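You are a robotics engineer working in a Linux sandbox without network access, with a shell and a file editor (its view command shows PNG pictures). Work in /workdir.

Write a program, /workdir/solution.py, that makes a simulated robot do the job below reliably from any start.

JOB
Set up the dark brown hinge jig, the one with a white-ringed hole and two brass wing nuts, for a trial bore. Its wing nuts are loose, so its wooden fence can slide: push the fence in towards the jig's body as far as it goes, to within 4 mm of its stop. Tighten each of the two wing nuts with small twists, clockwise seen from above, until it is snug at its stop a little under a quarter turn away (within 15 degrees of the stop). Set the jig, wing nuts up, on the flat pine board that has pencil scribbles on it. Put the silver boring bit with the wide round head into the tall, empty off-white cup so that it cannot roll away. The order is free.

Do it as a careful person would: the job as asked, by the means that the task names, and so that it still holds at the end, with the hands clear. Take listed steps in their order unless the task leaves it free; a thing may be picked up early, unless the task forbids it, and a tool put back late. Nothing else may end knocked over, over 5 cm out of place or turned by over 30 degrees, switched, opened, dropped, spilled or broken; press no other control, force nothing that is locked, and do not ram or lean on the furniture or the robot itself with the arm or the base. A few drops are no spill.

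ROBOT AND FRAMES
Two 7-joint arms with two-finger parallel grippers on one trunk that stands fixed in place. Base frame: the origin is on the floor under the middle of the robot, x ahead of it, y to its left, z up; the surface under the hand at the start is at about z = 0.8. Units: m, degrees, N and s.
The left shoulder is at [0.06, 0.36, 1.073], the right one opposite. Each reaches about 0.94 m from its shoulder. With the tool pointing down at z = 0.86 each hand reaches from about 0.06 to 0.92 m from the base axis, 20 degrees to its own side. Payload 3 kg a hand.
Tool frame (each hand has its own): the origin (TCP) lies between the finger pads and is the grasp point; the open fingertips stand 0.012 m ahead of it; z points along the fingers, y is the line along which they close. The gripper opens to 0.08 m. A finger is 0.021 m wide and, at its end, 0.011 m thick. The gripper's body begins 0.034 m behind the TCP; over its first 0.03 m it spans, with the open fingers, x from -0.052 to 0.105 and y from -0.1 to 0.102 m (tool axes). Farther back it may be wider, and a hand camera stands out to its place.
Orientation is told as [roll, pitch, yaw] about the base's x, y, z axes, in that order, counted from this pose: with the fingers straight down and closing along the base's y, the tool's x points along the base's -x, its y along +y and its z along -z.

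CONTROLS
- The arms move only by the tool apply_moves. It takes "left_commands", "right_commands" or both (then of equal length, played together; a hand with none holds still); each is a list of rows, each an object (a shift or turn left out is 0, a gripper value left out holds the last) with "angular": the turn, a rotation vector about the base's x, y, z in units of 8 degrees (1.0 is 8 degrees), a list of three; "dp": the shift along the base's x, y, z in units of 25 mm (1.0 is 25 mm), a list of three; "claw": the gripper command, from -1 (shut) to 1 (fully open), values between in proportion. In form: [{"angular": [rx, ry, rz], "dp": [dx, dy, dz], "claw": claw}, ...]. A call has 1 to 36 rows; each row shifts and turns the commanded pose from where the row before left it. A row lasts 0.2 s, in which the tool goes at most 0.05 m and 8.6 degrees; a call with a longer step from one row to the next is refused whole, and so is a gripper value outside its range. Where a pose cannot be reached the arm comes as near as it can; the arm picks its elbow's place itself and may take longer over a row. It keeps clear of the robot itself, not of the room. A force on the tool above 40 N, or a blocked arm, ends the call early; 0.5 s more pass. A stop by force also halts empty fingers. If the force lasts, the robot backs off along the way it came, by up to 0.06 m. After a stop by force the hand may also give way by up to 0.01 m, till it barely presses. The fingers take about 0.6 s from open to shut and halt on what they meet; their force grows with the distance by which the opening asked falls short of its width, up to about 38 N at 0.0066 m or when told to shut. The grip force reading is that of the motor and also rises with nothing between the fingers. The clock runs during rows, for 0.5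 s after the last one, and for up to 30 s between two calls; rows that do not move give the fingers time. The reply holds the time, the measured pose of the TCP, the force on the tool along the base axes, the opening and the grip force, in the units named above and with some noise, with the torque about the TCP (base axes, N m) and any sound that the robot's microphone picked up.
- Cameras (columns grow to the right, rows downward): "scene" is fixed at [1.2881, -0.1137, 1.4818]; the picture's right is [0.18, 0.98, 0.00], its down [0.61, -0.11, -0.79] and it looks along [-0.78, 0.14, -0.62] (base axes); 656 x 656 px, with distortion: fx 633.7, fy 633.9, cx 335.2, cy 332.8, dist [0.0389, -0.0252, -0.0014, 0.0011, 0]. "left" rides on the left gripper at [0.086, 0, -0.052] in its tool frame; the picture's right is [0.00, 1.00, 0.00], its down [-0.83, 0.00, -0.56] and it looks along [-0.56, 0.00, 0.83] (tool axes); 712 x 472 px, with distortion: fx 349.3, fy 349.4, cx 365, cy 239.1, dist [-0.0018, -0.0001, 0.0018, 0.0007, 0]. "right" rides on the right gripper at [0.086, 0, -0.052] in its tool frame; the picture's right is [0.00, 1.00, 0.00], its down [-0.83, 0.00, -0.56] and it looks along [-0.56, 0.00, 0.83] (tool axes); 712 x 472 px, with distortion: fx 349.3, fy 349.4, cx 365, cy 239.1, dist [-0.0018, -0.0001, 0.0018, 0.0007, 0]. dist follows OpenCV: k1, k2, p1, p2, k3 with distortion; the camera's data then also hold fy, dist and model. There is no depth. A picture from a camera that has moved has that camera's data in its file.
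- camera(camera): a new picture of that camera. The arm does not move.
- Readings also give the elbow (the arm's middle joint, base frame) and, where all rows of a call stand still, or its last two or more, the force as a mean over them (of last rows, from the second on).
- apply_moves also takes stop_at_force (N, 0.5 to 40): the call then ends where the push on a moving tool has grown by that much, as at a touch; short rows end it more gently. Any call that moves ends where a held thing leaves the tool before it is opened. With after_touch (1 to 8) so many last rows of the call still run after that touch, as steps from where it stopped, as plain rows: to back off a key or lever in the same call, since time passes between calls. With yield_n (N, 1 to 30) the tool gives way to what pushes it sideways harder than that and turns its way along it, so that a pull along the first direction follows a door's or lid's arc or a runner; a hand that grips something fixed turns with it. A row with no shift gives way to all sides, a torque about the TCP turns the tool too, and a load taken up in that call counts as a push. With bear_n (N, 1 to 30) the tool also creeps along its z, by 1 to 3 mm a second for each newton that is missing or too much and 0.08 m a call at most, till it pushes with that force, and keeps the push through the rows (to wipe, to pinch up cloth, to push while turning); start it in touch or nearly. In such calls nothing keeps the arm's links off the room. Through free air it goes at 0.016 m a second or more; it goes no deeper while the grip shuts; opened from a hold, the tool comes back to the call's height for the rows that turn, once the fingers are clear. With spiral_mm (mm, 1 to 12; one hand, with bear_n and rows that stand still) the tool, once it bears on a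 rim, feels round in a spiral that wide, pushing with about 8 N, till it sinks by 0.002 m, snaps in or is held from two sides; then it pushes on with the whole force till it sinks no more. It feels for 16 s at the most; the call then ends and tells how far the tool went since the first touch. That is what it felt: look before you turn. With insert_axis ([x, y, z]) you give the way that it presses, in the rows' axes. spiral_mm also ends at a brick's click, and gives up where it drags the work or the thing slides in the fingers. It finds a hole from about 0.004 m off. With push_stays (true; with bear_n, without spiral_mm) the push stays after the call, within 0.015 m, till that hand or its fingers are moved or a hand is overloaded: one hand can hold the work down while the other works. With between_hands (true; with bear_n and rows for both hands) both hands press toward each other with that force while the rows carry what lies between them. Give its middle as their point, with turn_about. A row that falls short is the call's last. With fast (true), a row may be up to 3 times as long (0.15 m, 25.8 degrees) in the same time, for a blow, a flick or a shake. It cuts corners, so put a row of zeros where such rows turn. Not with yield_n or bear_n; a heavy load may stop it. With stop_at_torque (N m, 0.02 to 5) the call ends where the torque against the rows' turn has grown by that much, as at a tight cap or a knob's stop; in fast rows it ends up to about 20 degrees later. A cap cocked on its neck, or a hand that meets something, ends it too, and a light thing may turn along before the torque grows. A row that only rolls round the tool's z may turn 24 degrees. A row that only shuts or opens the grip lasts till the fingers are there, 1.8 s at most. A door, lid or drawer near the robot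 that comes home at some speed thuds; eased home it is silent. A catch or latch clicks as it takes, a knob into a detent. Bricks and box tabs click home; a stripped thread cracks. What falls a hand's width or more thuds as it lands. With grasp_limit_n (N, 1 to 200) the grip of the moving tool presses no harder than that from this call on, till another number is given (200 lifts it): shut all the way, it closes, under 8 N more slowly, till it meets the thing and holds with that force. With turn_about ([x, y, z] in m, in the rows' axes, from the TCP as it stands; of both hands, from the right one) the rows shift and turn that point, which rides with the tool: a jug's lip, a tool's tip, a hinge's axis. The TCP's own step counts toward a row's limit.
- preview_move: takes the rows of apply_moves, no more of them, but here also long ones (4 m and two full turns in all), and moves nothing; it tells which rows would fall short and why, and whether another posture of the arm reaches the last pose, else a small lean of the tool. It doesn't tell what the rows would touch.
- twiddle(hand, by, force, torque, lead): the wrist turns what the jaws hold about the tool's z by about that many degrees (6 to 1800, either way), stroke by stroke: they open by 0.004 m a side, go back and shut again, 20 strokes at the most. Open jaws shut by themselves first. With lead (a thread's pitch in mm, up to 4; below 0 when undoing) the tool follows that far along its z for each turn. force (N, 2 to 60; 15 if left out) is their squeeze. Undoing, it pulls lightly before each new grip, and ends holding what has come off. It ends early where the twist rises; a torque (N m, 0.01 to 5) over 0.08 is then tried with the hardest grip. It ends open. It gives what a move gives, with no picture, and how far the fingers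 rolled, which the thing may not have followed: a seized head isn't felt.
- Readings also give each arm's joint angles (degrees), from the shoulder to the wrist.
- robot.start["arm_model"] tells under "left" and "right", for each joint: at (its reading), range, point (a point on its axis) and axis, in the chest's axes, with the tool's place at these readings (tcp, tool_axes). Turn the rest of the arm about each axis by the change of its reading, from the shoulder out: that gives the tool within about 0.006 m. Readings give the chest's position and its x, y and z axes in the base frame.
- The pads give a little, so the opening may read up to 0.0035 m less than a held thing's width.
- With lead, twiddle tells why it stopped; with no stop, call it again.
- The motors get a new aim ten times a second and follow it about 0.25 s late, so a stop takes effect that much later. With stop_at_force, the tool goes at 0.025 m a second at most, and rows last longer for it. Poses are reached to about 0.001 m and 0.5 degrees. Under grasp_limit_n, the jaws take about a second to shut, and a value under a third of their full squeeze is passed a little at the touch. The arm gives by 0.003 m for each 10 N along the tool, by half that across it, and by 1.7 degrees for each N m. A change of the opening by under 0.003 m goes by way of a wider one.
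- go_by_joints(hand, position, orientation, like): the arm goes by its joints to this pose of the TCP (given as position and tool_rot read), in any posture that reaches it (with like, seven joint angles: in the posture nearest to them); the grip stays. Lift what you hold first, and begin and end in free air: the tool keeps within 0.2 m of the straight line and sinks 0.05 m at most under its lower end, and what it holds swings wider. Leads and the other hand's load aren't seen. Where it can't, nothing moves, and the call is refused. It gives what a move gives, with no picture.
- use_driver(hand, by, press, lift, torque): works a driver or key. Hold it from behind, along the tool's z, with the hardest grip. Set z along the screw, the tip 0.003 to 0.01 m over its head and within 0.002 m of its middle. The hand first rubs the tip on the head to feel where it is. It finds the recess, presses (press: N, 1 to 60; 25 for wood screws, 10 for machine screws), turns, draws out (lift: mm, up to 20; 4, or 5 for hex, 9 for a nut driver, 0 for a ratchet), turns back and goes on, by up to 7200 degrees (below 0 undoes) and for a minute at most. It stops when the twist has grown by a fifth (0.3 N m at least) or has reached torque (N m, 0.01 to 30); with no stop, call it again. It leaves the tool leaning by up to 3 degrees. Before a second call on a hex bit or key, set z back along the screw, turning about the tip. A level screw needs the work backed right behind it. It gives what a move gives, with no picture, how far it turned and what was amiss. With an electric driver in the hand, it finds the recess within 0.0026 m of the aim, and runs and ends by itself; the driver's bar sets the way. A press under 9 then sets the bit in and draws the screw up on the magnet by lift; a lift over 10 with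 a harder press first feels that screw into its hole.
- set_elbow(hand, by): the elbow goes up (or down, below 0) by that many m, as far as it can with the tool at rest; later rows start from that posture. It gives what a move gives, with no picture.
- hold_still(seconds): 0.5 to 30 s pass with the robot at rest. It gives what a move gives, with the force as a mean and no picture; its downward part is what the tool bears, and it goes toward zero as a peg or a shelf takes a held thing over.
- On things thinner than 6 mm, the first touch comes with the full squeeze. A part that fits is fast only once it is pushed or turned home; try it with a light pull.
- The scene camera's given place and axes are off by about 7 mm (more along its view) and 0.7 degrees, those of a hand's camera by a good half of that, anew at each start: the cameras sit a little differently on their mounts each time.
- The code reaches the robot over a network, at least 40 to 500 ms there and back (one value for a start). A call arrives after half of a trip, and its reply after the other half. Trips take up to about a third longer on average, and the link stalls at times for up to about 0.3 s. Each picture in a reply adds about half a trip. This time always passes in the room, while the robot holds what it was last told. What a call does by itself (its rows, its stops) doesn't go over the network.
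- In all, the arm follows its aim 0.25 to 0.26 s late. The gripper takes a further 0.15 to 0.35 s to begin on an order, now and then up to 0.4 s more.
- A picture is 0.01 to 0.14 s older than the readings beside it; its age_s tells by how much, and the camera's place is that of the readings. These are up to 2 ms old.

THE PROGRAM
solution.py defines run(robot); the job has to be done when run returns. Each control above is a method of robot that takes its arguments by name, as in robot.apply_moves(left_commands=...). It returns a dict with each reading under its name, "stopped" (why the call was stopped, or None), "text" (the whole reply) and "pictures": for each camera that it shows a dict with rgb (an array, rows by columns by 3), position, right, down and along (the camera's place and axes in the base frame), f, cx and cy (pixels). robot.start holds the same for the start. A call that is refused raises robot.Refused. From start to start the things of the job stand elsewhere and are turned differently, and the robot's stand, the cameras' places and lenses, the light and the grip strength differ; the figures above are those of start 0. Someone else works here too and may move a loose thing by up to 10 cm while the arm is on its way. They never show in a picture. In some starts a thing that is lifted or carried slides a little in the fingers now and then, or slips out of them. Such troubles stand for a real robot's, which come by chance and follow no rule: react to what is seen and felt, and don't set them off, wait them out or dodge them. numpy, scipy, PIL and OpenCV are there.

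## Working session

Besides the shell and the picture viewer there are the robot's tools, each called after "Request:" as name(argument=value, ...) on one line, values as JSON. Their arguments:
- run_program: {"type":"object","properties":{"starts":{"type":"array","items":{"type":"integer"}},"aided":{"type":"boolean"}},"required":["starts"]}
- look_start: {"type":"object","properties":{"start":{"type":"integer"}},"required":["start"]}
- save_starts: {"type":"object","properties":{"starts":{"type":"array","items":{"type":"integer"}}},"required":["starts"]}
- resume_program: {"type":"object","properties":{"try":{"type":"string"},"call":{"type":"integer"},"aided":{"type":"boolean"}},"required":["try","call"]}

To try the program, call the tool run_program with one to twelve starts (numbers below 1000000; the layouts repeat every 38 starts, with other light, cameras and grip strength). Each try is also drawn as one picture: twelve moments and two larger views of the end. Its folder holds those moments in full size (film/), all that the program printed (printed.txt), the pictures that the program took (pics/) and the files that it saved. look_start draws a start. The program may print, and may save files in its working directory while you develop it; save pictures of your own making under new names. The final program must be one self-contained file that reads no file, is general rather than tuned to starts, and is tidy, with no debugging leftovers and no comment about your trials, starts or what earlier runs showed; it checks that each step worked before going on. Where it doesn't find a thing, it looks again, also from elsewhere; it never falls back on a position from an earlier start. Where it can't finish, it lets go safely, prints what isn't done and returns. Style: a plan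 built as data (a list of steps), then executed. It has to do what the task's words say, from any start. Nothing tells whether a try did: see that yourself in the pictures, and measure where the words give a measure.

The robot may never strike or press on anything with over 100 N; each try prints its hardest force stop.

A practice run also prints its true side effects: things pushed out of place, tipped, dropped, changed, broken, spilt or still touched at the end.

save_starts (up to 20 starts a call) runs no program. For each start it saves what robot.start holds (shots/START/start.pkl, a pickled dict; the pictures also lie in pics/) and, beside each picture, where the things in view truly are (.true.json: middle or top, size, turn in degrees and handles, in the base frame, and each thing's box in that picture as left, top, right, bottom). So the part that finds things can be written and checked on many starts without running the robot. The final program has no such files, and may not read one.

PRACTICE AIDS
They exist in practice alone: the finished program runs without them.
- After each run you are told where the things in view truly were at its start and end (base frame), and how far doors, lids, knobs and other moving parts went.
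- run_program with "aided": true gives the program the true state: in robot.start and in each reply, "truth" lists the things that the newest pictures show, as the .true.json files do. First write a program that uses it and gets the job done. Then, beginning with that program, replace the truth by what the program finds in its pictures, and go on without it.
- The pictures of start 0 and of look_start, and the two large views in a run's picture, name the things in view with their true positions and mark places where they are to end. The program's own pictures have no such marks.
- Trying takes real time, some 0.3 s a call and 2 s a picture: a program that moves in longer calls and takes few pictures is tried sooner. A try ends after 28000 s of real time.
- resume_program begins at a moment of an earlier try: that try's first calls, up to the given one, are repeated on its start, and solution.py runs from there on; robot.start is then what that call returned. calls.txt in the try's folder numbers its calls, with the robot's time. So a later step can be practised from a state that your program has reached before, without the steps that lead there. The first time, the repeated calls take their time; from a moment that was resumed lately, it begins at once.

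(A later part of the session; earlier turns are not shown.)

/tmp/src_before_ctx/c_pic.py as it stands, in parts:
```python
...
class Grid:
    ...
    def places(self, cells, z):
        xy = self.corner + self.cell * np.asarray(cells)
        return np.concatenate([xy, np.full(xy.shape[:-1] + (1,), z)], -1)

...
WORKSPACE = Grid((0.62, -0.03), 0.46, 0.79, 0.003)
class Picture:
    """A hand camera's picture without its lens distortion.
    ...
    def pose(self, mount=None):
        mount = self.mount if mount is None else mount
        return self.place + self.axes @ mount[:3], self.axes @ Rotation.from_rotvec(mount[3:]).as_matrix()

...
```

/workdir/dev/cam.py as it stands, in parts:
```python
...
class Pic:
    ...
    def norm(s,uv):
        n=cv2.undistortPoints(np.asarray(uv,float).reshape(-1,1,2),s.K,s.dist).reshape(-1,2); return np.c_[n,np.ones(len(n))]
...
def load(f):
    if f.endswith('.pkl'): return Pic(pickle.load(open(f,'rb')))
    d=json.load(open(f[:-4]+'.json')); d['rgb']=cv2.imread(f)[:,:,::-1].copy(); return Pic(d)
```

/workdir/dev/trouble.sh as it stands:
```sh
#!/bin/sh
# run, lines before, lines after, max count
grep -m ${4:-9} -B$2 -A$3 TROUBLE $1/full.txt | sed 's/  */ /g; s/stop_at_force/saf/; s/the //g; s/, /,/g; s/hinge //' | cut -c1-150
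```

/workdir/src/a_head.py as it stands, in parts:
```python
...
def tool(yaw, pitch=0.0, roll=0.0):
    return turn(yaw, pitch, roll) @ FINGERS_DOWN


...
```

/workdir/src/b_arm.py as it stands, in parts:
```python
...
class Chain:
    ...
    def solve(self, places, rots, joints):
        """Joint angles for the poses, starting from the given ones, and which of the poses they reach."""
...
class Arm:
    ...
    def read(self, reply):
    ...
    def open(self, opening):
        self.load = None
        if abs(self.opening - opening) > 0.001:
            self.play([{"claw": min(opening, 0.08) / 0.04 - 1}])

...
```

Request:
run_program(starts=[130,143,152,154,155], aided=true)

```text
start 130: the program ran to its end; ended at 634 s after 287 calls; force stops 0; side effects: none; picture: runs/031_start130/film.png
truly, at the start (base frame, m): jig fence middle [0.792, 0.038, 0.813], slid to 0.02 (shut 0.0, open 0.02); jig right wing cam middle [0.856, -0.004, 0.833], turned to 80.0 degrees (shut 0.0, open 80.0); jig left wing cam middle [0.842, 0.095, 0.833], turned to 80.0 degrees (shut 0.0, open 80.0); hinge boring jig middle [0.868, 0.048, 0.812], turned -82.0 degrees; pencil-marked pine board middle [0.426, -0.049, 0.809], turned -138.0 degrees; hinge cup bit middle [0.336, -0.241, 0.818], turned -47.0 degrees; mixing cup middle [0.298, 0.358, 0.845], turned 71.0 degrees; left long clamp screw handle middle [0.651, -0.268, 0.852], turned to 0.0 degrees (shut -3888.0, open 216.0); left long clamp clutch tab middle [0.689, -0.233, 0.853], turned to -0.0 degrees (shut 0.0, open 9.0); left long clamp sliding jaw middle [0.703, -0.216, 0.853], slid to 0.8765 (shut 0.068, open 1.0); left long clamp swivel pad middle [0.758, -0.274, 0.852], slid to 0.0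 (shut -0.027, open 0.002); copper nail middle [0.565, 0.29, 0.846], slid to 0.0 (shut -0.012, open 0.02); corner block middle [0.834, -0.284, 0.838], turned -90.0 degrees; steel nail middle [0.565, 0.16, 0.846], slid to 0.0 (shut -0.012, open 0.02); sander switch middle [0.705, 0.259, 0.857], slid to 0.0 (shut 0.0, open 0.016); pine block with nails middle [0.565, 0.22, 0.819], turned -90.0 degrees
truly, at the end (base frame, m): jig fence middle [0.395, -0.002, 0.832], slid to 0.0 (shut 0.0, open 0.02); jig right wing cam middle [0.374, -0.061, 0.852], turned to 2.6 degrees (shut 0.0, open 80.0); jig left wing cam middle [0.458, -0.006, 0.852], turned to 3.2 degrees (shut 0.0, open 80.0); hinge boring jig middle [0.426, -0.049, 0.831], turned -147.0 degrees; pencil-marked pine board middle [0.426, -0.049, 0.809], turned -138.0 degrees; hinge cup bit middle [0.299, 0.354, 0.844], turned -81.0 degrees; mixing cup middle [0.298, 0.358, 0.845], turned 71.0 degrees; battery pack middle [0.524, -0.906, 0.826], turned -90.0 degrees; pine scrap middle [0.59, -0.78, 0.809], turned -20.0 degrees
truly, parts that move: jig fence slides from 0 (shut) to 20 (open) mm: 20 at the start, -0 to 20 on the way, 0 at the end; jig right wing cam turns from 0 (shut) to 80 (open) degrees: 80 at the start, 2.6 to 80 on the way, 2.6 at the end; jig left wing cam turns from 0 (shut) to 80 (open) degrees: 80 at the start, 3.2 to 80 on the way, 3.2 at the end; left long clamp screw handle turns from -3888 (shut) to 216 (open) degrees: 0 at the start, 0 to 0 on the way, 0 at the end; left long clamp clutch tab turns from 0 (shut) to 9 (open) degrees: -0 at the start, -0 to -0 on the way, -0 at the end; left long clamp sliding jaw slides from 68 (shut) to 1000 (open) mm: 876.5 at the start, 876.5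 to 876.5 on the way, 876.5 at the end; left long clamp swivel pad slides from -27 (shut) to 2 (open) mm: 0 at the start, 0 to 0 on the way, 0 at the end; copper nail slides from -12 (shut) to 20 (open) mm: 0 at the start, 0 to 0 on the way, 0 at the end
Done: the boring bit is in the cup; the jig is on the board with its fence in; the first wing nut is snug; the second wing nut is snug.
634 real 672 cpu 165

start 143: the program ran to its end; ended at 757 s after 367 calls; force stops 0; side effects: none; picture: runs/031_start143/film.png
truly, at the start (base frame, m): jig fence middle [0.825, 0.011, 0.813], slid to 0.02 (shut 0.0, open 0.02); jig right wing cam middle [0.899, -0.007, 0.833], turned to 80.0 degrees (shut 0.0, open 80.0); jig left wing cam middle [0.852, 0.082, 0.833], turned to 80.0 degrees (shut 0.0, open 80.0); hinge boring jig middle [0.892, 0.047, 0.812], turned -62.0 degrees; pencil-marked pine board middle [0.446, 0.088, 0.809], turned -85.0 degrees; hinge cup bit middle [0.252, -0.234, 0.818], turned 63.0 degrees; mixing cup middle [0.379, 0.4, 0.845], turned -8.0 degrees; left long clamp screw handle middle [0.651, -0.218, 0.852], turned to 0.0 degrees (shut -3888.0, open 216.0); left long clamp clutch tab middle [0.689, -0.183, 0.853], turned to -0.0 degrees (shut 0.0, open 9.0); copper nail middle [0.565, 0.34, 0.846], slid to 0.0 (shut -0.012, open 0.02); left long clamp sliding jaw middle [0.703, -0.166, 0.853], slid to 0.8765 (shut 0.068, open 1.0); steel nail middle [0.565, 0.21, 0.846], slid to 0.0 (shut -0.012, open 0.02); pine block with nails middle [0.565, 0.27, 0.819], turned -90.0 degrees; left long clamp swivel pad middle [0.758, -0.224, 0.852], slid to 0.0 (shut -0.027, open 0.002); sander switch middle [0.705, 0.309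, 0.857], slid to 0.0 (shut 0.0, open 0.016); corner block middle [0.834, -0.234, 0.838], turned -90.0 degrees
truly, at the end (base frame, m): jig fence middle [0.398, 0.091, 0.832], slid to 0.0 (shut 0.0, open 0.02); jig right wing cam middle [0.431, 0.038, 0.852], turned to 3.0 degrees (shut 0.0, open 80.0); jig left wing cam middle [0.439, 0.137, 0.852], turned to 3.9 degrees (shut 0.0, open 80.0); hinge boring jig middle [0.454, 0.086, 0.831], turned -95.0 degrees; pencil-marked pine board middle [0.446, 0.088, 0.809], turned -85.0 degrees; hinge cup bit middle [0.38, 0.405, 0.844], turned 69.0 degrees; mixing cup middle [0.379, 0.4, 0.845], turned -8.0 degrees; battery pack middle [0.524, -0.856, 0.826], turned -90.0 degrees; pine scrap middle [0.59, -0.73, 0.809], turned -20.0 degrees
truly, parts that move: jig fence slides from 0 (shut) to 20 (open) mm: 20 at the start, -0 to 20 on the way, 0 at the end; jig right wing cam turns from 0 (shut) to 80 (open) degrees: 80 at the start, 3 to 80 on the way, 3 at the end; jig left wing cam turns from 0 (shut) to 80 (open) degrees: 80 at the start, 3.9 to 80 on the way, 3.9 at the end; left long clamp screw handle turns from -3888 (shut) to 216 (open) degrees: 0 at the start, 0 to 0 on the way, 0 at the end; left long clamp clutch tab turns from 0 (shut) to 9 (open) degrees: -0 at the start, -0 to -0 on the way, -0 at the end; copper nail slides from -12 (shut) to 20 (open) mm: 0 at the start, 0 to 0 on the way, 0 at the end; left long clamp sliding jaw slides from 68 (shut) to 1000 (open) mm: 876.5 at the start, 876.5 to 876.5 on the way, 876.5 at the end; steel nail slides from -12 (shut) to 20 (open) mm: 0 at the start, 0 to 0 on the way, 0 at the end
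Setback: the right hand was stopped on its way.
Setback: the boring bit slipped out of the left hand.
Setback: the hinge jig slipped out of the left hand.
Done: the boring bit is in the cup; the jig is on the board with its fence in; the first wing nut is snug; the second wing nut is snug.
757 real 816 cpu 193

start 152: the program ran to its end; ended at 582 s after 284 calls; force stops 0; side effects: none; picture: runs/031_start152/film.png
truly, at the start (base frame, m): jig fence middle [0.864, 0.129, 0.813], slid to 0.02 (shut 0.0, open 0.02); jig right wing cam middle [0.808, 0.077, 0.833], turned to 80.0 degrees (shut 0.0, open 80.0); jig left wing cam middle [0.907, 0.066, 0.833], turned to 80.0 degrees (shut 0.0, open 80.0); hinge boring jig middle [0.855, 0.053, 0.812], turned 174.0 degrees; pencil-marked pine board middle [0.355, 0.015, 0.809], turned 121.0 degrees; hinge cup bit middle [0.528, -0.166, 0.818], turned 145.0 degrees; mixing cup middle [0.475, 0.229, 0.845], turned -168.0 degrees; copper nail middle [0.615, 0.34, 0.846], slid to 0.0 (shut -0.012, open 0.02); steel nail middle [0.615, 0.21, 0.846], slid to 0.0 (shut -0.012, open 0.02); sander switch middle [0.755, 0.309, 0.857], slid to 0.0 (shut 0.0, open 0.016); pine block with nails middle [0.615, 0.27, 0.819], turned -90.0 degrees; left long clamp screw handle middle [0.701, -0.218, 0.852], turned to 0.0 degrees (shut -3888.0, open 216.0); battery pack middle [0.79, 0.383, 0.866], turned -90.0 degrees; left long clamp clutch tab middle [0.739, -0.183, 0.853], turned to -0.0 degrees (shut 0.0, open 9.0); cordless palm sander middle [0.79, 0.316, 0.855], turned -90.0 degrees; left long clamp sliding jaw middle [0.753, -0.166, 0.853], slid to 0.8765 (shut 0.068, open 1.0)
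truly, at the end (base frame, m): jig fence middle [0.403, 0.036, 0.832], slid to 0.0 (shut 0.0, open 0.02); jig right wing cam middle [0.348, 0.065, 0.852], turned to 2.9 degrees (shut 0.0, open 80.0); jig left wing cam middle [0.39, -0.025, 0.852], turned to 0.1 degrees (shut 0.0, open 80.0); hinge boring jig middle [0.352, 0.012, 0.831], turned 115.0 degrees; pencil-marked pine board middle [0.355, 0.015, 0.809], turned 121.0 degrees; hinge cup bit middle [0.471, 0.226, 0.844], turned -128.0 degrees; mixing cup middle [0.475, 0.229, 0.845], turned -168.0 degrees; battery pack middle [0.574, -0.856, 0.826], turned -90.0 degrees
truly, parts that move: jig fence slides from 0 (shut) to 20 (open) mm: 20 at the start, -0 to 20 on the way, 0 at the end; jig right wing cam turns from 0 (shut) to 80 (open) degrees: 80 at the start, 2.9 to 80 on the way, 2.9 at the end; jig left wing cam turns from 0 (shut) to 80 (open) degrees: 80 at the start, 0.1 to 80 on the way, 0.1 at the end; copper nail slides from -12 (shut) to 20 (open) mm: 0 at the start, 0 to 0 on the way, 0 at the end; steel nail slides from -12 (shut) to 20 (open) mm: 0 at the start, 0 to 0 on the way, 0 at the end; sander switch slides from 0 (shut) to 16 (open) mm: 0 at the start, 0 to 0 on the way, 0 at the end; left long clamp screw handle turns from -3888 (shut) to 216 (open) degrees: 0 at the start, 0 to 0 on the way, -0 at the end; left long clamp clutch tab turns from 0 (shut) to 9 (open) degrees: -0 at the start, -0 to -0 on the way, -0 at the end
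Setback: the right hand was stopped on its way.
Setback: the left hand was stopped on its way.
Done: the boring bit is in the cup; the jig is on the board with its fence in; the first wing nut is snug; the second wing nut is snug.
582 real 657 cpu 175

start 154: the program ran to its end; ended at 471 s after 231 calls; force stops 0; side effects: none; picture: runs/031_start154/film.png
truly, at the start (base frame, m): jig fence middle [0.88, 0.176, 0.813], slid to 0.02 (shut 0.0, open 0.02); jig right wing cam middle [0.836, 0.114, 0.833], turned to 80.0 degrees (shut 0.0, open 80.0); jig left wing cam middle [0.935, 0.124, 0.833], turned to 80.0 degrees (shut 0.0, open 80.0); hinge boring jig middle [0.887, 0.1, 0.812], turned -175.0 degrees; pencil-marked pine board middle [0.326, -0.066, 0.809], turned -87.0 degrees; hinge cup bit middle [0.402, -0.284, 0.818], turned 105.0 degrees; mixing cup middle [0.427, 0.435, 0.845], turned 105.0 degrees; left long clamp screw handle middle [0.651, -0.218, 0.852], turned to 0.0 degrees (shut -3888.0, open 216.0); left long clamp clutch tab middle [0.689, -0.183, 0.853], turned to -0.0 degrees (shut 0.0, open 9.0); left long clamp sliding jaw middle [0.703, -0.166, 0.853], slid to 0.8765 (shut 0.068, open 1.0); left long clamp swivel pad middle [0.758, -0.224, 0.852], slid to 0.0 (shut -0.027, open 0.002); copper nail middle [0.565, 0.34, 0.846], slid to 0.0 (shut -0.012, open 0.02); steel nail middle [0.565, 0.21, 0.846], slid to 0.0 (shut -0.012, open 0.02); pine block with nails middle [0.565, 0.27, 0.819], turned -90.0 degrees; sander switch middle [0.705, 0.309, 0.857], slid to 0.0 (shut 0.0, open 0.016); corner block middle [0.834, -0.234, 0.838], turned -90.0 degrees
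truly, at the end (base frame, m): jig fence middle [0.28, -0.065, 0.832], slid to 0.0 (shut 0.0, open 0.02); jig right wing cam middle [0.313, -0.119, 0.852], turned to 4.1 degrees (shut 0.0, open 80.0); jig left wing cam middle [0.322, -0.019, 0.852], turned to 0.9 degrees (shut 0.0, open 80.0); hinge boring jig middle [0.336, -0.07, 0.831], turned -95.0 degrees; pencil-marked pine board middle [0.326, -0.066, 0.809], turned -87.0 degrees; hinge cup bit middle [0.428, 0.429, 0.844], turned -88.0 degrees; mixing cup middle [0.427, 0.435, 0.845], turned 105.0 degrees; battery pack middle [0.524, -0.856, 0.826], turned -90.0 degrees; pine scrap middle [0.59, -0.73, 0.809], turned -20.0 degrees
truly, parts that move: jig fence slides from 0 (shut) to 20 (open) mm: 20 at the start, -0 to 20 on the way, 0 at the end; jig right wing cam turns from 0 (shut) to 80 (open) degrees: 80 at the start, 4.1 to 80 on the way, 4.1 at the end; jig left wing cam turns from 0 (shut) to 80 (open) degrees: 80 at the start, 0.9 to 80 on the way, 0.9 at the end; left long clamp screw handle turns from -3888 (shut) to 216 (open) degrees: 0 at the start, 0 to 0 on the way, 0 at the end; left long clamp clutch tab turns from 0 (shut) to 9 (open) degrees: -0 at the start, -0 to -0 on the way, -0 at the end; left long clamp sliding jaw slides from 68 (shut) to 1000 (open) mm: 876.5 at the start, 876.5 to 876.5 on the way, 876.5 at the end; left long clamp swivel pad slides from -27 (shut) to 2 (open) mm: 0 at the start, 0 to 0 on the way, 0 at the end; copper nail slides from -12 (shut) to 20 (open) mm: 0 at the start, 0 to 0 on the way, 0 at the end
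Done: the boring bit is in the cup; the jig is on the board with its fence in; the first wing nut is snug; the second wing nut is snug.
471 real 497 cpu 112

start 155: the program ran to its end; ended at 561 s after 276 calls; force stops 0; side effects: none; picture: runs/031_start155/film.png
truly, at the start (base frame, m): jig fence middle [0.919, 0.073, 0.813], slid to 0.02 (shut 0.0, open 0.02); jig right wing cam middle [0.847, 0.098, 0.833], turned to 80.0 degrees (shut 0.0, open 80.0); jig left wing cam middle [0.885, 0.005, 0.833], turned to 80.0 degrees (shut 0.0, open 80.0); hinge boring jig middle [0.849, 0.044, 0.812], turned 112.0 degrees; pencil-marked pine board middle [0.408, -0.137, 0.809], turned 154.0 degrees; hinge cup bit middle [0.469, -0.291, 0.818], turned 37.0 degrees; mixing cup middle [0.494, 0.518, 0.845], turned 48.0 degrees; left long clamp screw handle middle [0.701, -0.218, 0.852], turned to 0.0 degrees (shut -3888.0, open 216.0); left long clamp clutch tab middle [0.739, -0.183, 0.853], turned to -0.0 degrees (shut 0.0, open 9.0); steel nail middle [0.615, 0.21, 0.846], slid to 0.0 (shut -0.012, open 0.02); left long clamp sliding jaw middle [0.753, -0.166, 0.853], slid to 0.8765 (shut 0.068, open 1.0); copper nail middle [0.615, 0.34, 0.846], slid to 0.0 (shut -0.012, open 0.02); pine block with nails middle [0.615, 0.27, 0.819], turned -90.0 degrees; left long clamp swivel pad middle [0.808, -0.224, 0.852], slid to 0.0 (shut -0.027, open 0.002); sander switch middle [0.755, 0.309, 0.857], slid to 0.0 (shut 0.0, open 0.016); corner block middle [0.884, -0.234, 0.838], turned -90.0 degrees
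truly, at the end (base frame, m): jig fence middle [0.436, -0.086, 0.832], slid to 0.0 (shut 0.0, open 0.02); jig right wing cam middle [0.373, -0.086, 0.852], turned to 2.9 degrees (shut 0.0, open 80.0); jig left wing cam middle [0.454, -0.145, 0.852], turned to 3.3 degrees (shut 0.0, open 80.0); hinge boring jig middle [0.403, -0.131, 0.831], turned 144.0 degrees; pencil-marked pine board middle [0.408, -0.137, 0.809], turned 154.0 degrees; hinge cup bit middle [0.492, 0.515, 0.844], turned -122.0 degrees; mixing cup middle [0.494, 0.518, 0.845], turned 48.0 degrees; battery pack middle [0.574, -0.856, 0.826], turned -90.0 degrees
truly, parts that move: jig fence slides from 0 (shut) to 20 (open) mm: 20 at the start, -0 to 20 on the way, 0 at the end; jig right wing cam turns from 0 (shut) to 80 (open) degrees: 80 at the start, 2.9 to 80 on the way, 2.9 at the end; jig left wing cam turns from 0 (shut) to 80 (open) degrees: 80 at the start, 3.3 to 80 on the way, 3.3 at the end; left long clamp screw handle turns from -3888 (shut) to 216 (open) degrees: 0 at the start, 0 to 0 on the way, 0 at the end; left long clamp clutch tab turns from 0 (shut) to 9 (open) degrees: -0 at the start, -0 to -0 on the way, -0 at the end; steel nail slides from -12 (shut) to 20 (open) mm: 0 at the start, 0 to 0 on the way, 0 at the end; left long clamp sliding jaw slides from 68 (shut) to 1000 (open) mm: 876.5 at the start, 876.5 to 876.5 on the way, 876.5 at the end; copper nail slides from -12 (shut) to 20 (open) mm: 0 at the start, 0 to 0 on the way, 0 at the end
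Setback: the fingers are 0 mm apart, so they do not hold the bit's shank.
Done: the boring bit is in the cup; the jig is on the board with its fence in; the first wing nut is snug; the second wing nut is snug.
561 real 634 cpu 160
```

```bash
cd /workdir; for s in 143 152 155; do echo == $s; sh dev/trouble.sh runs/031_start$s 9 1 2; done
```

```text
== 143
201 #96 apply l 5 [0.4375,-0.1458,0.999] [-42.1,0.1,-0.1] F [0.0,0.3,0.0] o 0.0341 
204 #98 apply l 7 {'saf': 4} [0.4378,-0.17,0.9718] [-42.1,0.1,-0.1] F [-0.1,-0.3,-0.1] o 0.0341 
205 #99 apply l 1 [0.438,-0.1701,0.9722] [-42.2,0.0,-0.1] F [-0.3,-1.3,1.8] o 0.0093 
206 #100 apply r 1 [0.439,-0.1994,0.9399] [-0.3,-54.7,90.3] F [0.8,-0.2,-0.4] o 0.0449 
208 #101 apply r 4 [0.4374,-0.265,0.9847] [-0.3,-54.7,90.3] F [-0.6,0.2,-0.3] o 0.0449 
209 truth cup bit [0.437,-0.197,0.949] 97.0 -> [0.437,-0.151,1.0] 96.0 61
209 #102 apply l 4 [0.4381,-0.1239,1.0225] [-42.0,0.1,-0.1] F [1.1,0.2,-1.4] o 0.0092 
211 truth cup bit [0.437,-0.151,1.0] 96.0 -> [0.419,-0.295,0.807] -108.0 151
211 #103 go_by r 0 [0.4562,-0.4316,1.0436] [26.5,-27.9,35.1] F [-0.5,-1.3,-0.2] o 0.0449 stopped (left hand): held thing left tool; commanded pose 
211 TROUBLE right hand was stopped on its way
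211 choose a bare spot [4] of (300,) 1.28 first 2.31
213 #104 apply l 1 {'saf': 14} [0.4384,-0.1246,1.0216] [-42.1,0.1,-0.1] F [0.0,0.6,-0.1] o 0.0 
213 TROUBLE boring bit slipped out of left hand
214 #105 apply l 1 [0.4384,-0.1246,1.0216] [-42.1,0.1,-0.1] F [-0.3,0.3,-0.2] o 0.006 
== 152
82 #56 go_by r 0 [0.5693,-0.2292,1.0073] [18.0,9.8,30.2] F [-0.2,0.5,-0.4] o 0.0799 
83 see boring bit 0.30 [0.551,-0.181,0.816,145.368,9.0,0.0] err [ 0.3 0.9 -0. ] 0.4
83 choose boring bit [1,0] of (2,24) 0.16 first 0.29
99 #59 apply r 1 [0.5685,-0.2291,1.0071] [17.9,9.8,30.2] F [-0.3,0.3,-0.2] o 0.0317 
102 #60 go_by r 0 [0.5364,-0.171,0.9542] [0.1,0.1,145.4] F [0.8,0.6,0.0] o 0.0317 
104 #61 apply r 3 [0.5356,-0.1706,0.9038] [0.1,0.1,145.3] F [0.0,-0.4,0.5] o 0.0317 
105 glance boring bit 0.24 moved 1.8 err [-1.3 -0.1 -0. ] -0.1
108 #64 apply r 11 {'saf': 6} [0.5366,-0.171,0.8486] [0.1,0.1,145.3] F [-0.6,-0.3,0.2] o 0.0317 
110 #65 apply r 8 {'saf': 6} [0.5359,-0.1716,0.8217] [-0.1,0.2,145.3] F [0.6,-1.0,0.9] o 0.0317 stopped in row 8 (right hand): force on tool changed b
110 TROUBLE right hand was stopped on its way
111 #66 apply r 1 [0.5359,-0.1716,0.8218] [0.0,0.2,145.3] F [0.8,1.2,0.1] o 0.0379 
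--
124 see boring bit 0.31 [0.55,-0.182,0.816,145.105,9.0,0.0] err [-0.5 0.1 -0. ] 0.1
124 choose boring bit [0,0] of (2,24) 0.32 first 0.32
138 #78 go_by r 0 [0.3243,-0.7002,1.1448] [0.7,0.6,-45.4] F [0.5,-0.2,0.5] o 0.0379 
140 #79 apply l 1 [0.3263,0.6996,1.1453] [-0.3,0.8,45.3] F [0.5,-0.3,-0.1] o 0.0324 
145 #80 go_by l 0 [0.5349,-0.172,0.9544] [-0.1,0.0,145.2] F [0.5,-0.4,0.1] o 0.0324 
146 #81 apply l 3 [0.5361,-0.1714,0.9045] [-0.1,0.0,145.2] F [-0.2,-0.1,0.9] o 0.0324 
147 glance boring bit 0.23 moved 1.3 err [-1.6 0.8 -0. ] -0.2
150 #84 apply l 11 {'saf': 6} [0.5358,-0.1718,0.8495] [-0.1,0.0,145.2] F [-0.4,1.0,0.1] o 0.0324 
152 #85 apply l 8 {'saf': 6} [0.5357,-0.1715,0.8231] [-0.2,0.0,145.2] F [0.0,0.9,-0.2] o 0.0324 stopped in row 8 (left hand): force on tool changed by
152 TROUBLE left hand was stopped on its way
153 #86 apply l 1 [0.536,-0.1714,0.8233] [-0.1,0.0,145.2] F [0.1,-0.1,0.4] o 0.0384 
== 155
82 choose boring bit [1,0] of (2,24) 0.11 first 3.26
98 #59 apply r 1 [0.4847,-0.3542,1.0071] [17.9,10.2,29.9] F [-0.5,-0.1,1.2] o 0.0325 
100 #60 go_by r 0 [0.4608,-0.2968,0.9541] [-0.2,0.1,36.7] F [0.4,0.6,0.3] o 0.0325 
101 #61 apply r 3 [0.4606,-0.2954,0.904] [-0.1,0.2,36.7] F [0.0,-0.3,0.6] o 0.0325 
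102 glance boring bit 0.13 moved 0.9 err [-1.1 2. -0. ] 0.1
105 truth cup bit [0.469,-0.291,0.818] 37.0 -> [0.39,-0.279,0.817] 22.0 22
105 #64 apply r 11 {'saf': 6} [0.46,-0.2959,0.8499] [-0.2,0.1,36.7] F [0.7,0.4,0.9] o 0.0325 
107 #65 apply r 8 {'saf': 6} [0.4598,-0.2962,0.8134] [-0.1,0.1,36.7] F [0.1,0.1,-0.3] o 0.0325 
109 #66 apply r 1 [0.4599,-0.2962,0.8134] [-0.1,0.1,36.7] F [-0.5,-0.2,-0.5] o 0.0 
109 TROUBLE fingers are 0 mm apart,so they do not hold bit's shank
110 #67 apply r 1 [0.4599,-0.2963,0.8134] [-0.1,0.1,36.7] F [0.3,0.3,0.3] o 0.0058 
```

```bash
cd /workdir; cat dev/show.py | head -30; grep -n "^6[2-6] \|^8[3-6] " runs/031_start152/calls.txt | cut -c1-300; ls runs/031_start152/pics | sed -n 1,200p | tr '\n' ' ' | cut -c1-1500; grep -A22 -m1 "#86" runs/031_start152/full.txt | sed 's/  */ /g; s/, /,/g' | cut -c1-170
```

```text
import sys,glob,cv2,numpy as np
# show.py scale run:call run:call ...   (nearest picture at or after the call)
k=float(sys.argv[1]); ims=[]
for a in sys.argv[2:]:
    run,c=a.split(':'); fs=sorted((int(f.split('/')[-1].split('_')[0]),f) for f in glob.glob(f'runs/{run}/pics/*.png'))
    f=next(f for n,f in fs if n>=int(c)); ims.append(cv2.resize(cv2.imread(f),None,fx=k,fy=k,interpolation=cv2.INTER_AREA)); print(f)
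n=2 if k>.6 else 3
ims+=[ims[0]*0]*(-len(ims)%n)
cv2.imwrite('/tmp/a.png',np.vstack([np.hstack(ims[i:i+n]) for i in range(0,len(ims),n)]))
62:62 104.7 s hold_still
63:63 104.8 s camera
64:64 107.7 s apply_moves
65:65 109.9 s apply_moves
66:66 111.1 s apply_moves
83:83 146.8 s camera
84:84 149.9 s apply_moves
85:85 152.0 s apply_moves
86:86 153.2 s apply_moves
000_left.json 000_left.png 000_right.json 000_right.png 000_scene.json 000_scene.png 004_left.json 004_left.png 008_left.json 008_left.png 011_left.json 011_left.png 015_left.json 015_left.png 018_left.json 018_left.png 022_left.json 022_left.png 027_right.json 027_right.png 030_right.json 030_right.png 034_right.json 034_right.png 037_right.json 037_right.png 041_right.json 041_right.png 044_right.json 044_right.png 049_left.json 049_left.png 053_left.json 053_left.png 057_left.json 057_left.png 062_right.json 062_right.png 066_right.json 066_right.png 069_right.json 069_right.png 076_right.json 076_right.png 085_right.json 085_right.png 089_right.json 089_right.png 093_right.json 093_right.png 101_left.json 101_left.png 112_right.json 112_right.png 115_right.json 115_right.png 118_right.json 118_right.png 124_right.json 124_right.png 145_left.json 145_left.png 154_left.json 154_left.png 157_left.json 157_left.png 160_left.json 160_left.png 164_left.json 164_left.png 167_left.json 167_left.png 170_left.json 170_left.png 174_left.json 174_left.png 177_left.json 177_left.png 180_left.json 180_left.png 185_left.json 185_left.png 195_left.json 195_left.png 198_left.json 198_left.png 201_left.json 201_left.png 205_left.json 205_left.png 214_left.json 214_left.png 218_left.json 218_left.png 221_left.json 221_left.png 227_left.json 227_left.png 241_right.json 241_right.png 249_left.json 249_left.png 252_left.json 252_left.png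 256_left.json 256_left.png 260_left.json 260_left.png 27
153 #86 apply l 1 [0.536,-0.1714,0.8233] [-0.1,0.0,145.2] F [0.1,-0.1,0.4] o 0.0384 
155 #87 apply l 7 [0.5359,-0.1715,0.8734] [-0.1,0.0,145.2] F [-0.1,-1.3,-0.2] o 0.0384 
157 #88 apply l 5 [0.5352,-0.1712,0.9707] [-0.1,0.0,145.2] F [0.0,1.0,0.5] o 0.0384 
157 ACTION pick_up_bit
162 #89 go_by l 0 [0.3262,0.6998,1.1453] [-0.3,0.7,45.5] F [0.6,0.5,0.5] o 0.0384 
165 #90 go_by r 0 [0.5404,-0.1211,1.0106] [-0.1,25.9,90.0] F [-0.7,0.4,0.6] o 0.0379 
169 #93 go_by r 0 [0.5063,-0.1226,1.007] [-18.1,10.1,30.1] F [0.3,-0.9,0.1] o 0.0379 
172 #96 go_by r 0 [0.5916,-0.2085,1.0072] [18.0,10.2,59.9] F [1.1,0.6,-0.2] o 0.0379 
173 see the boring bit 0.30 [0.55,-0.181,0.816,145.129,9.0,0.0] err [-0.1 0.6 -0. ] 0.1
173 choose the boring bit [1,6] of (2,24) 0.51 first 0.28
192 #99 apply r 1 [0.5915,-0.208,1.007] [17.9,10.2,59.9] F [-0.9,-0.3,-0.4] o 0.0317 
194 #100 go_by r 0 [0.5358,-0.1708,0.9551] [0.2,8.1,145.5] F [0.6,-0.4,0.5] o 0.0317 
195 #101 apply r 3 [0.5358,-0.1715,0.9055] [0.2,8.0,145.3] F [0.7,-0.3,-0.5] o 0.0317 
196 glance the boring bit 0.23 moved 1.2 err [-1.1 -0.1 -0. ] -0.1
199 #104 apply r 11 {'stop_at_force': 6} [0.5359,-0.1707,0.8501] [0.2,8.0,145.3] F [-0.4,0.6,0.4] o 0.0317 
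201 #105 apply r 8 {'stop_at_force': 6} [0.5356,-0.1711,0.8152] [0.2,8.0,145.2] F [0.0,0.9,0.2] o 0.0317 
202 #106 apply r 1 [0.5356,-0.1711,0.8153] [0.2,8.0,145.3] F [0.7,0.1,0.3] o 0.0092 
202 ACTION hand_over_bit
202 choose a place to hand the bit over [54] of (78,) 0.31 first 1.90
204 #107 apply l 1 [0.326,0.6998,1.1454] [-0.3,0.7,45.4] F [-0.9,1.0,0.1] o 0.0342 
209 truth hinge cup bit [0.528,-0.166,0.818] 145.0 -> [0.529,-0.167,0.942] 145.0 1
209 #108 apply r 25 {'stop_at_force': 14} [0.5362,-0.1718,0.9397] [0.2,8.0,145.3] F [0.3,-0.9,-1.4] o 0.0092 
213 truth hinge cup bit [0.529,-0.167,0.942] 145.0 -> [0.52,-0.158,0.949] 90.0 55
```

```bash
cd /workdir; python3 dev/show.py 1.0 031_start152:85 031_start152:89 031_start152:101 031_start152:124
```

```text
runs/031_start152/pics/085_right.png
runs/031_start152/pics/089_right.png
runs/031_start152/pics/101_left.png
runs/031_start152/pics/124_right.png
```

View /tmp/a.png

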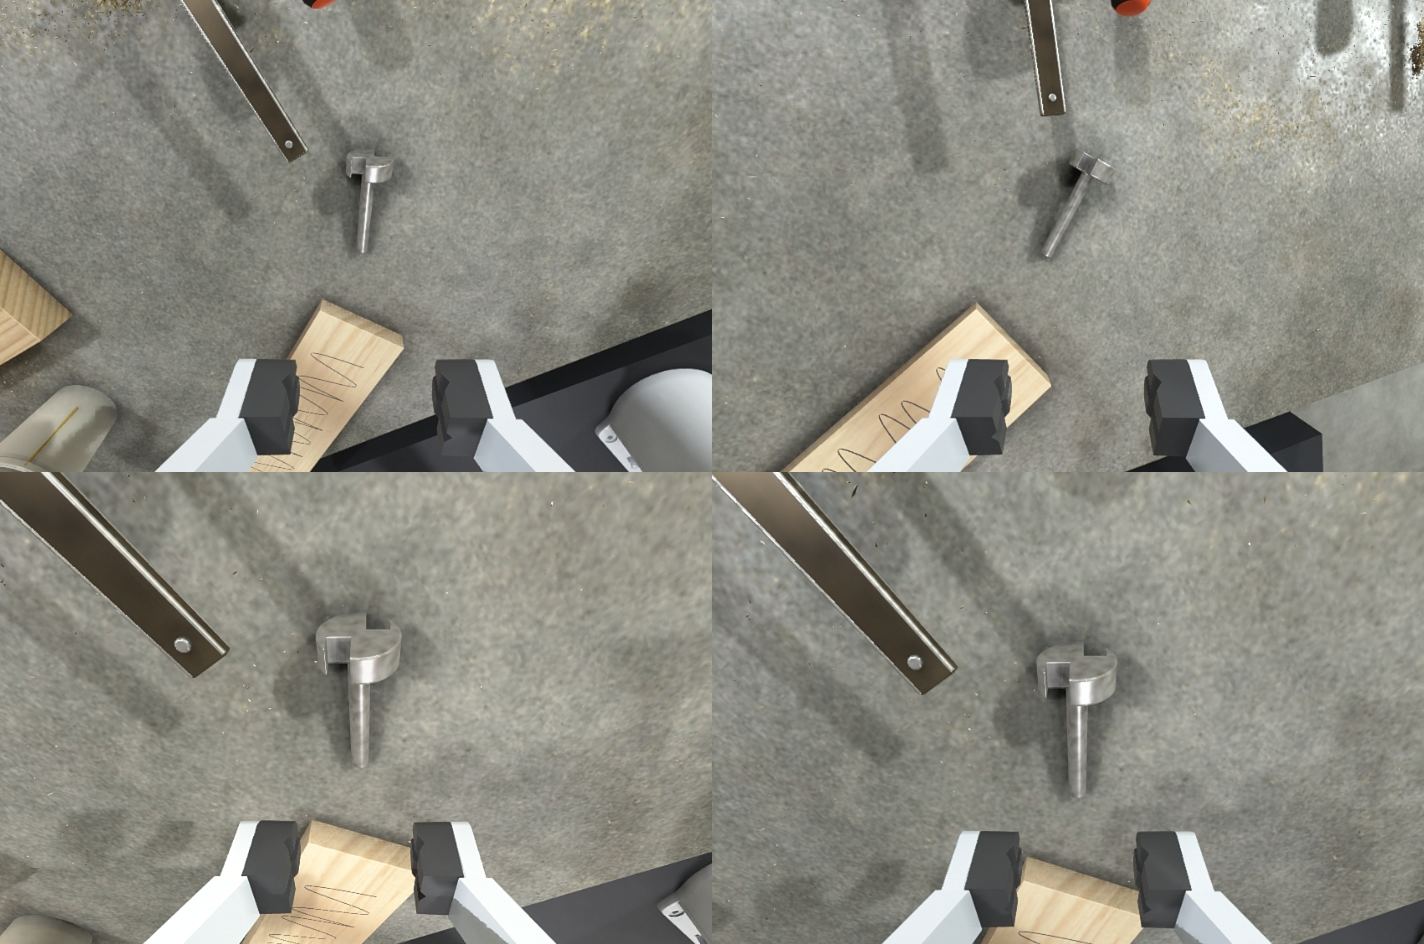

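```bash
cd /workdir; python3 - <<'EOF'
import cv2,numpy as np
ims=[cv2.imread(f'runs/031_start152/relief{i}.png') for i in (1,3)]
print(ims[0].shape)
cv2.imwrite('/tmp/a.png',cv2.resize(np.vstack(ims),None,fx=1.3,fy=1.3,interpolation=cv2.INTER_NEAREST))
EOF
```

```text
(307, 1054, 3)
```

View /tmp/a.png

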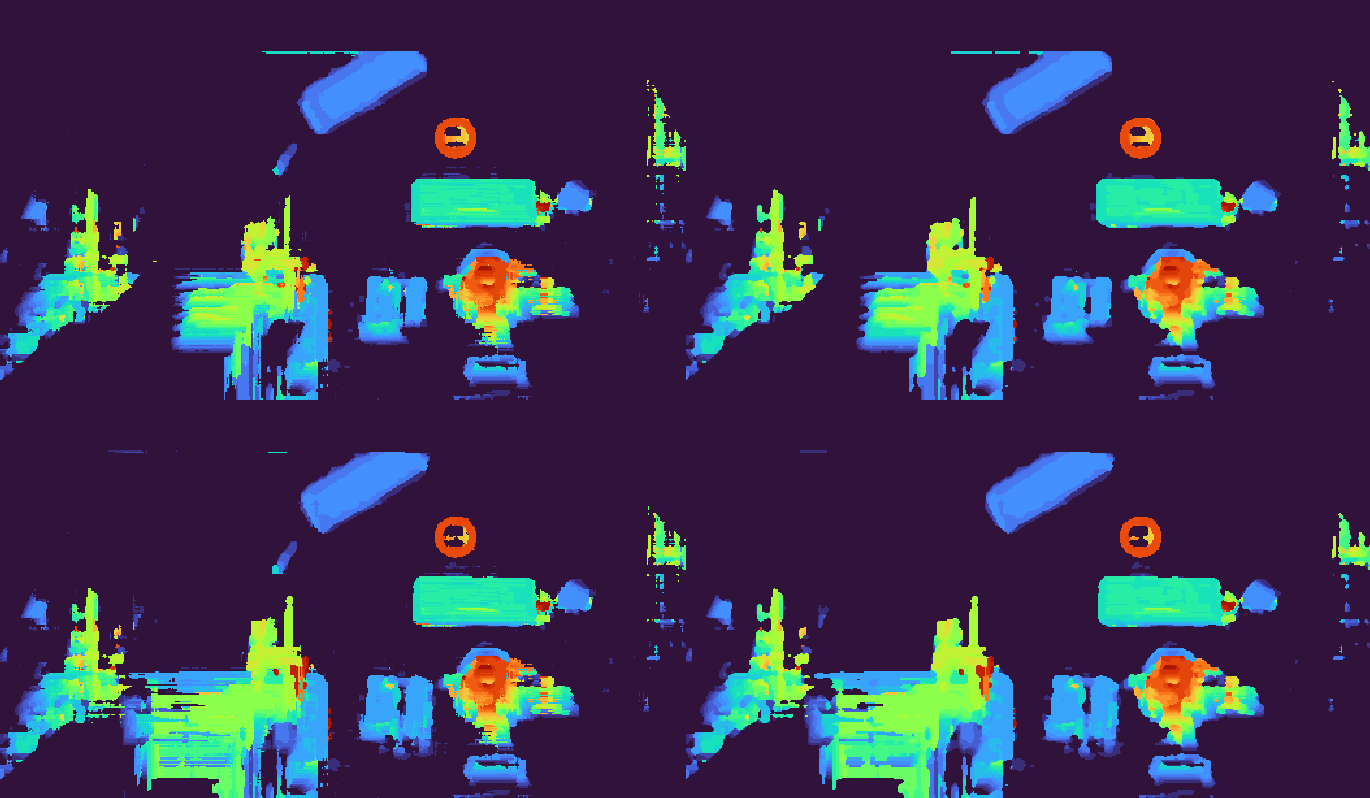

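```bash
cd /workdir; cat > /tmp/q.py <<'EOF'
import json,numpy as np,cv2,pickle,sys
sys.path.insert(0,'.')
import importlib.util
src=''.join(open(f).read() for f in sorted(__import__('glob').glob('src/[a-h]_*.py'))); exec(src)
L=pickle.load(open('runs/031_start152/log.pkl','rb'))
def ray(n,hand,px):
    j=json.load(open(f'runs/031_start152/pics/{n:03d}_{hand}.json'))
    d=dict(j); d['rgb']=cv2.imread(f'runs/031_start152/pics/{n:03d}_{hand}.png')[...,::-1]
    p=Picture(d,L['mounts'][hand],0.03); pl,ax=p.pose()
    r=np.r_[px,1]@(ax@np.linalg.inv(p.lens)).T; return pl,r/np.linalg.norm(r)
def tri(obs):
    A=0;b=0
    for o in obs:
        p,r=ray(*o); M=np.eye(3)-np.outer(r,r); A=A+M; b=b+M@p
    return np.linalg.solve(A,b)
for obs in ([(85,'right',(290,162)),(89,'right',(1041-712,116)),(101,'left',(195,678-472)),(124,'right',(923-712,695-472))],
            [(85,'right',(307,152)),(89,'right',(1066-712,114)),(101,'left',(229,651-472)),(124,'right',(958-712,669-472))]):
    P=tri(obs); print(P.round(4), (tool(145.3).T@(P-[.5359,-.1716,.8217])).round(4))
im=cv2.imread('runs/031_start152/relief1.png')[:,:527]
cm=cv2.applyColorMap(np.arange(256,dtype=np.uint8)[:,None],cv2.COLORMAP_TURBO)[:,0].astype(int)
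h=np.abs(im[140:170,214:232,None].astype(int)-cm).sum(-1).argmin(-1)/255*110
np.set_printoptions(linewidth=200); print(WORKSPACE.places([140,214],0)); print(h.round().astype(int)[::2])
EOF
python3 /tmp/q.py
```

```text
[ 0.5892 -0.1451  0.8545] [ 0.0288 -0.0521 -0.0328]
[ 0.5892 -0.1605  0.8542] [ 0.0375 -0.0394 -0.0325]
[ 0.581 -0.177  0.   ]
[[ 0  0  0  0  0  0  0  0  0  0  0  0  0  0  0  0  0  0]
 [ 0  0  0  0  0  0  0  0  0  0  0  0  0  0  0  0  0  0]
 [ 0  0  0  0  0  0  0  0  0  0  0  0  0  0  0  0  0  0]
 [ 0  0  0  0  0  0  0  0  0  0  0  0  0  0  0  0  0  0]
 [ 0  0  0  0  0  0  0  0  0  0  0  0  0  0  0  0  0  0]
 [ 0  0  0  0  0  0  0  0 56  0  0  0  0  0  0  0  0  0]
 [ 0  0  0  0  0 56 56 56 56  0  0  0  0  0  0  0  0  0]
 [ 4  0  0  0  0 56 56 56 56  0  0  0  0  0  0  0  0  0]
 [ 4  0  0  0  0 56 56 56 56  0  0  0  0  0  0  0  0  0]
 [ 0  0  0  0  0 56 56 56 56  0  0  0  0  0  0  0  0  0]
 [ 0  0  0  0 56 56 56 56 56  0  0  0  0  0  0  0  0  0]
 [ 0  0  0  0 56 56 56 56 56  0  0  0  0  0  0  0  0  0]
 [ 4  0  0  0 56 56 56 56 56  0  0  0  0  0  0  0  0  0]
 [ 0  0  0  0 56 56 56 56 56  0  0  0  0  0  0  0  0  0]
 [ 4  0  0  0 56 56 56 56 56  0  0  0  0  0  0  0  0  0]]
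```

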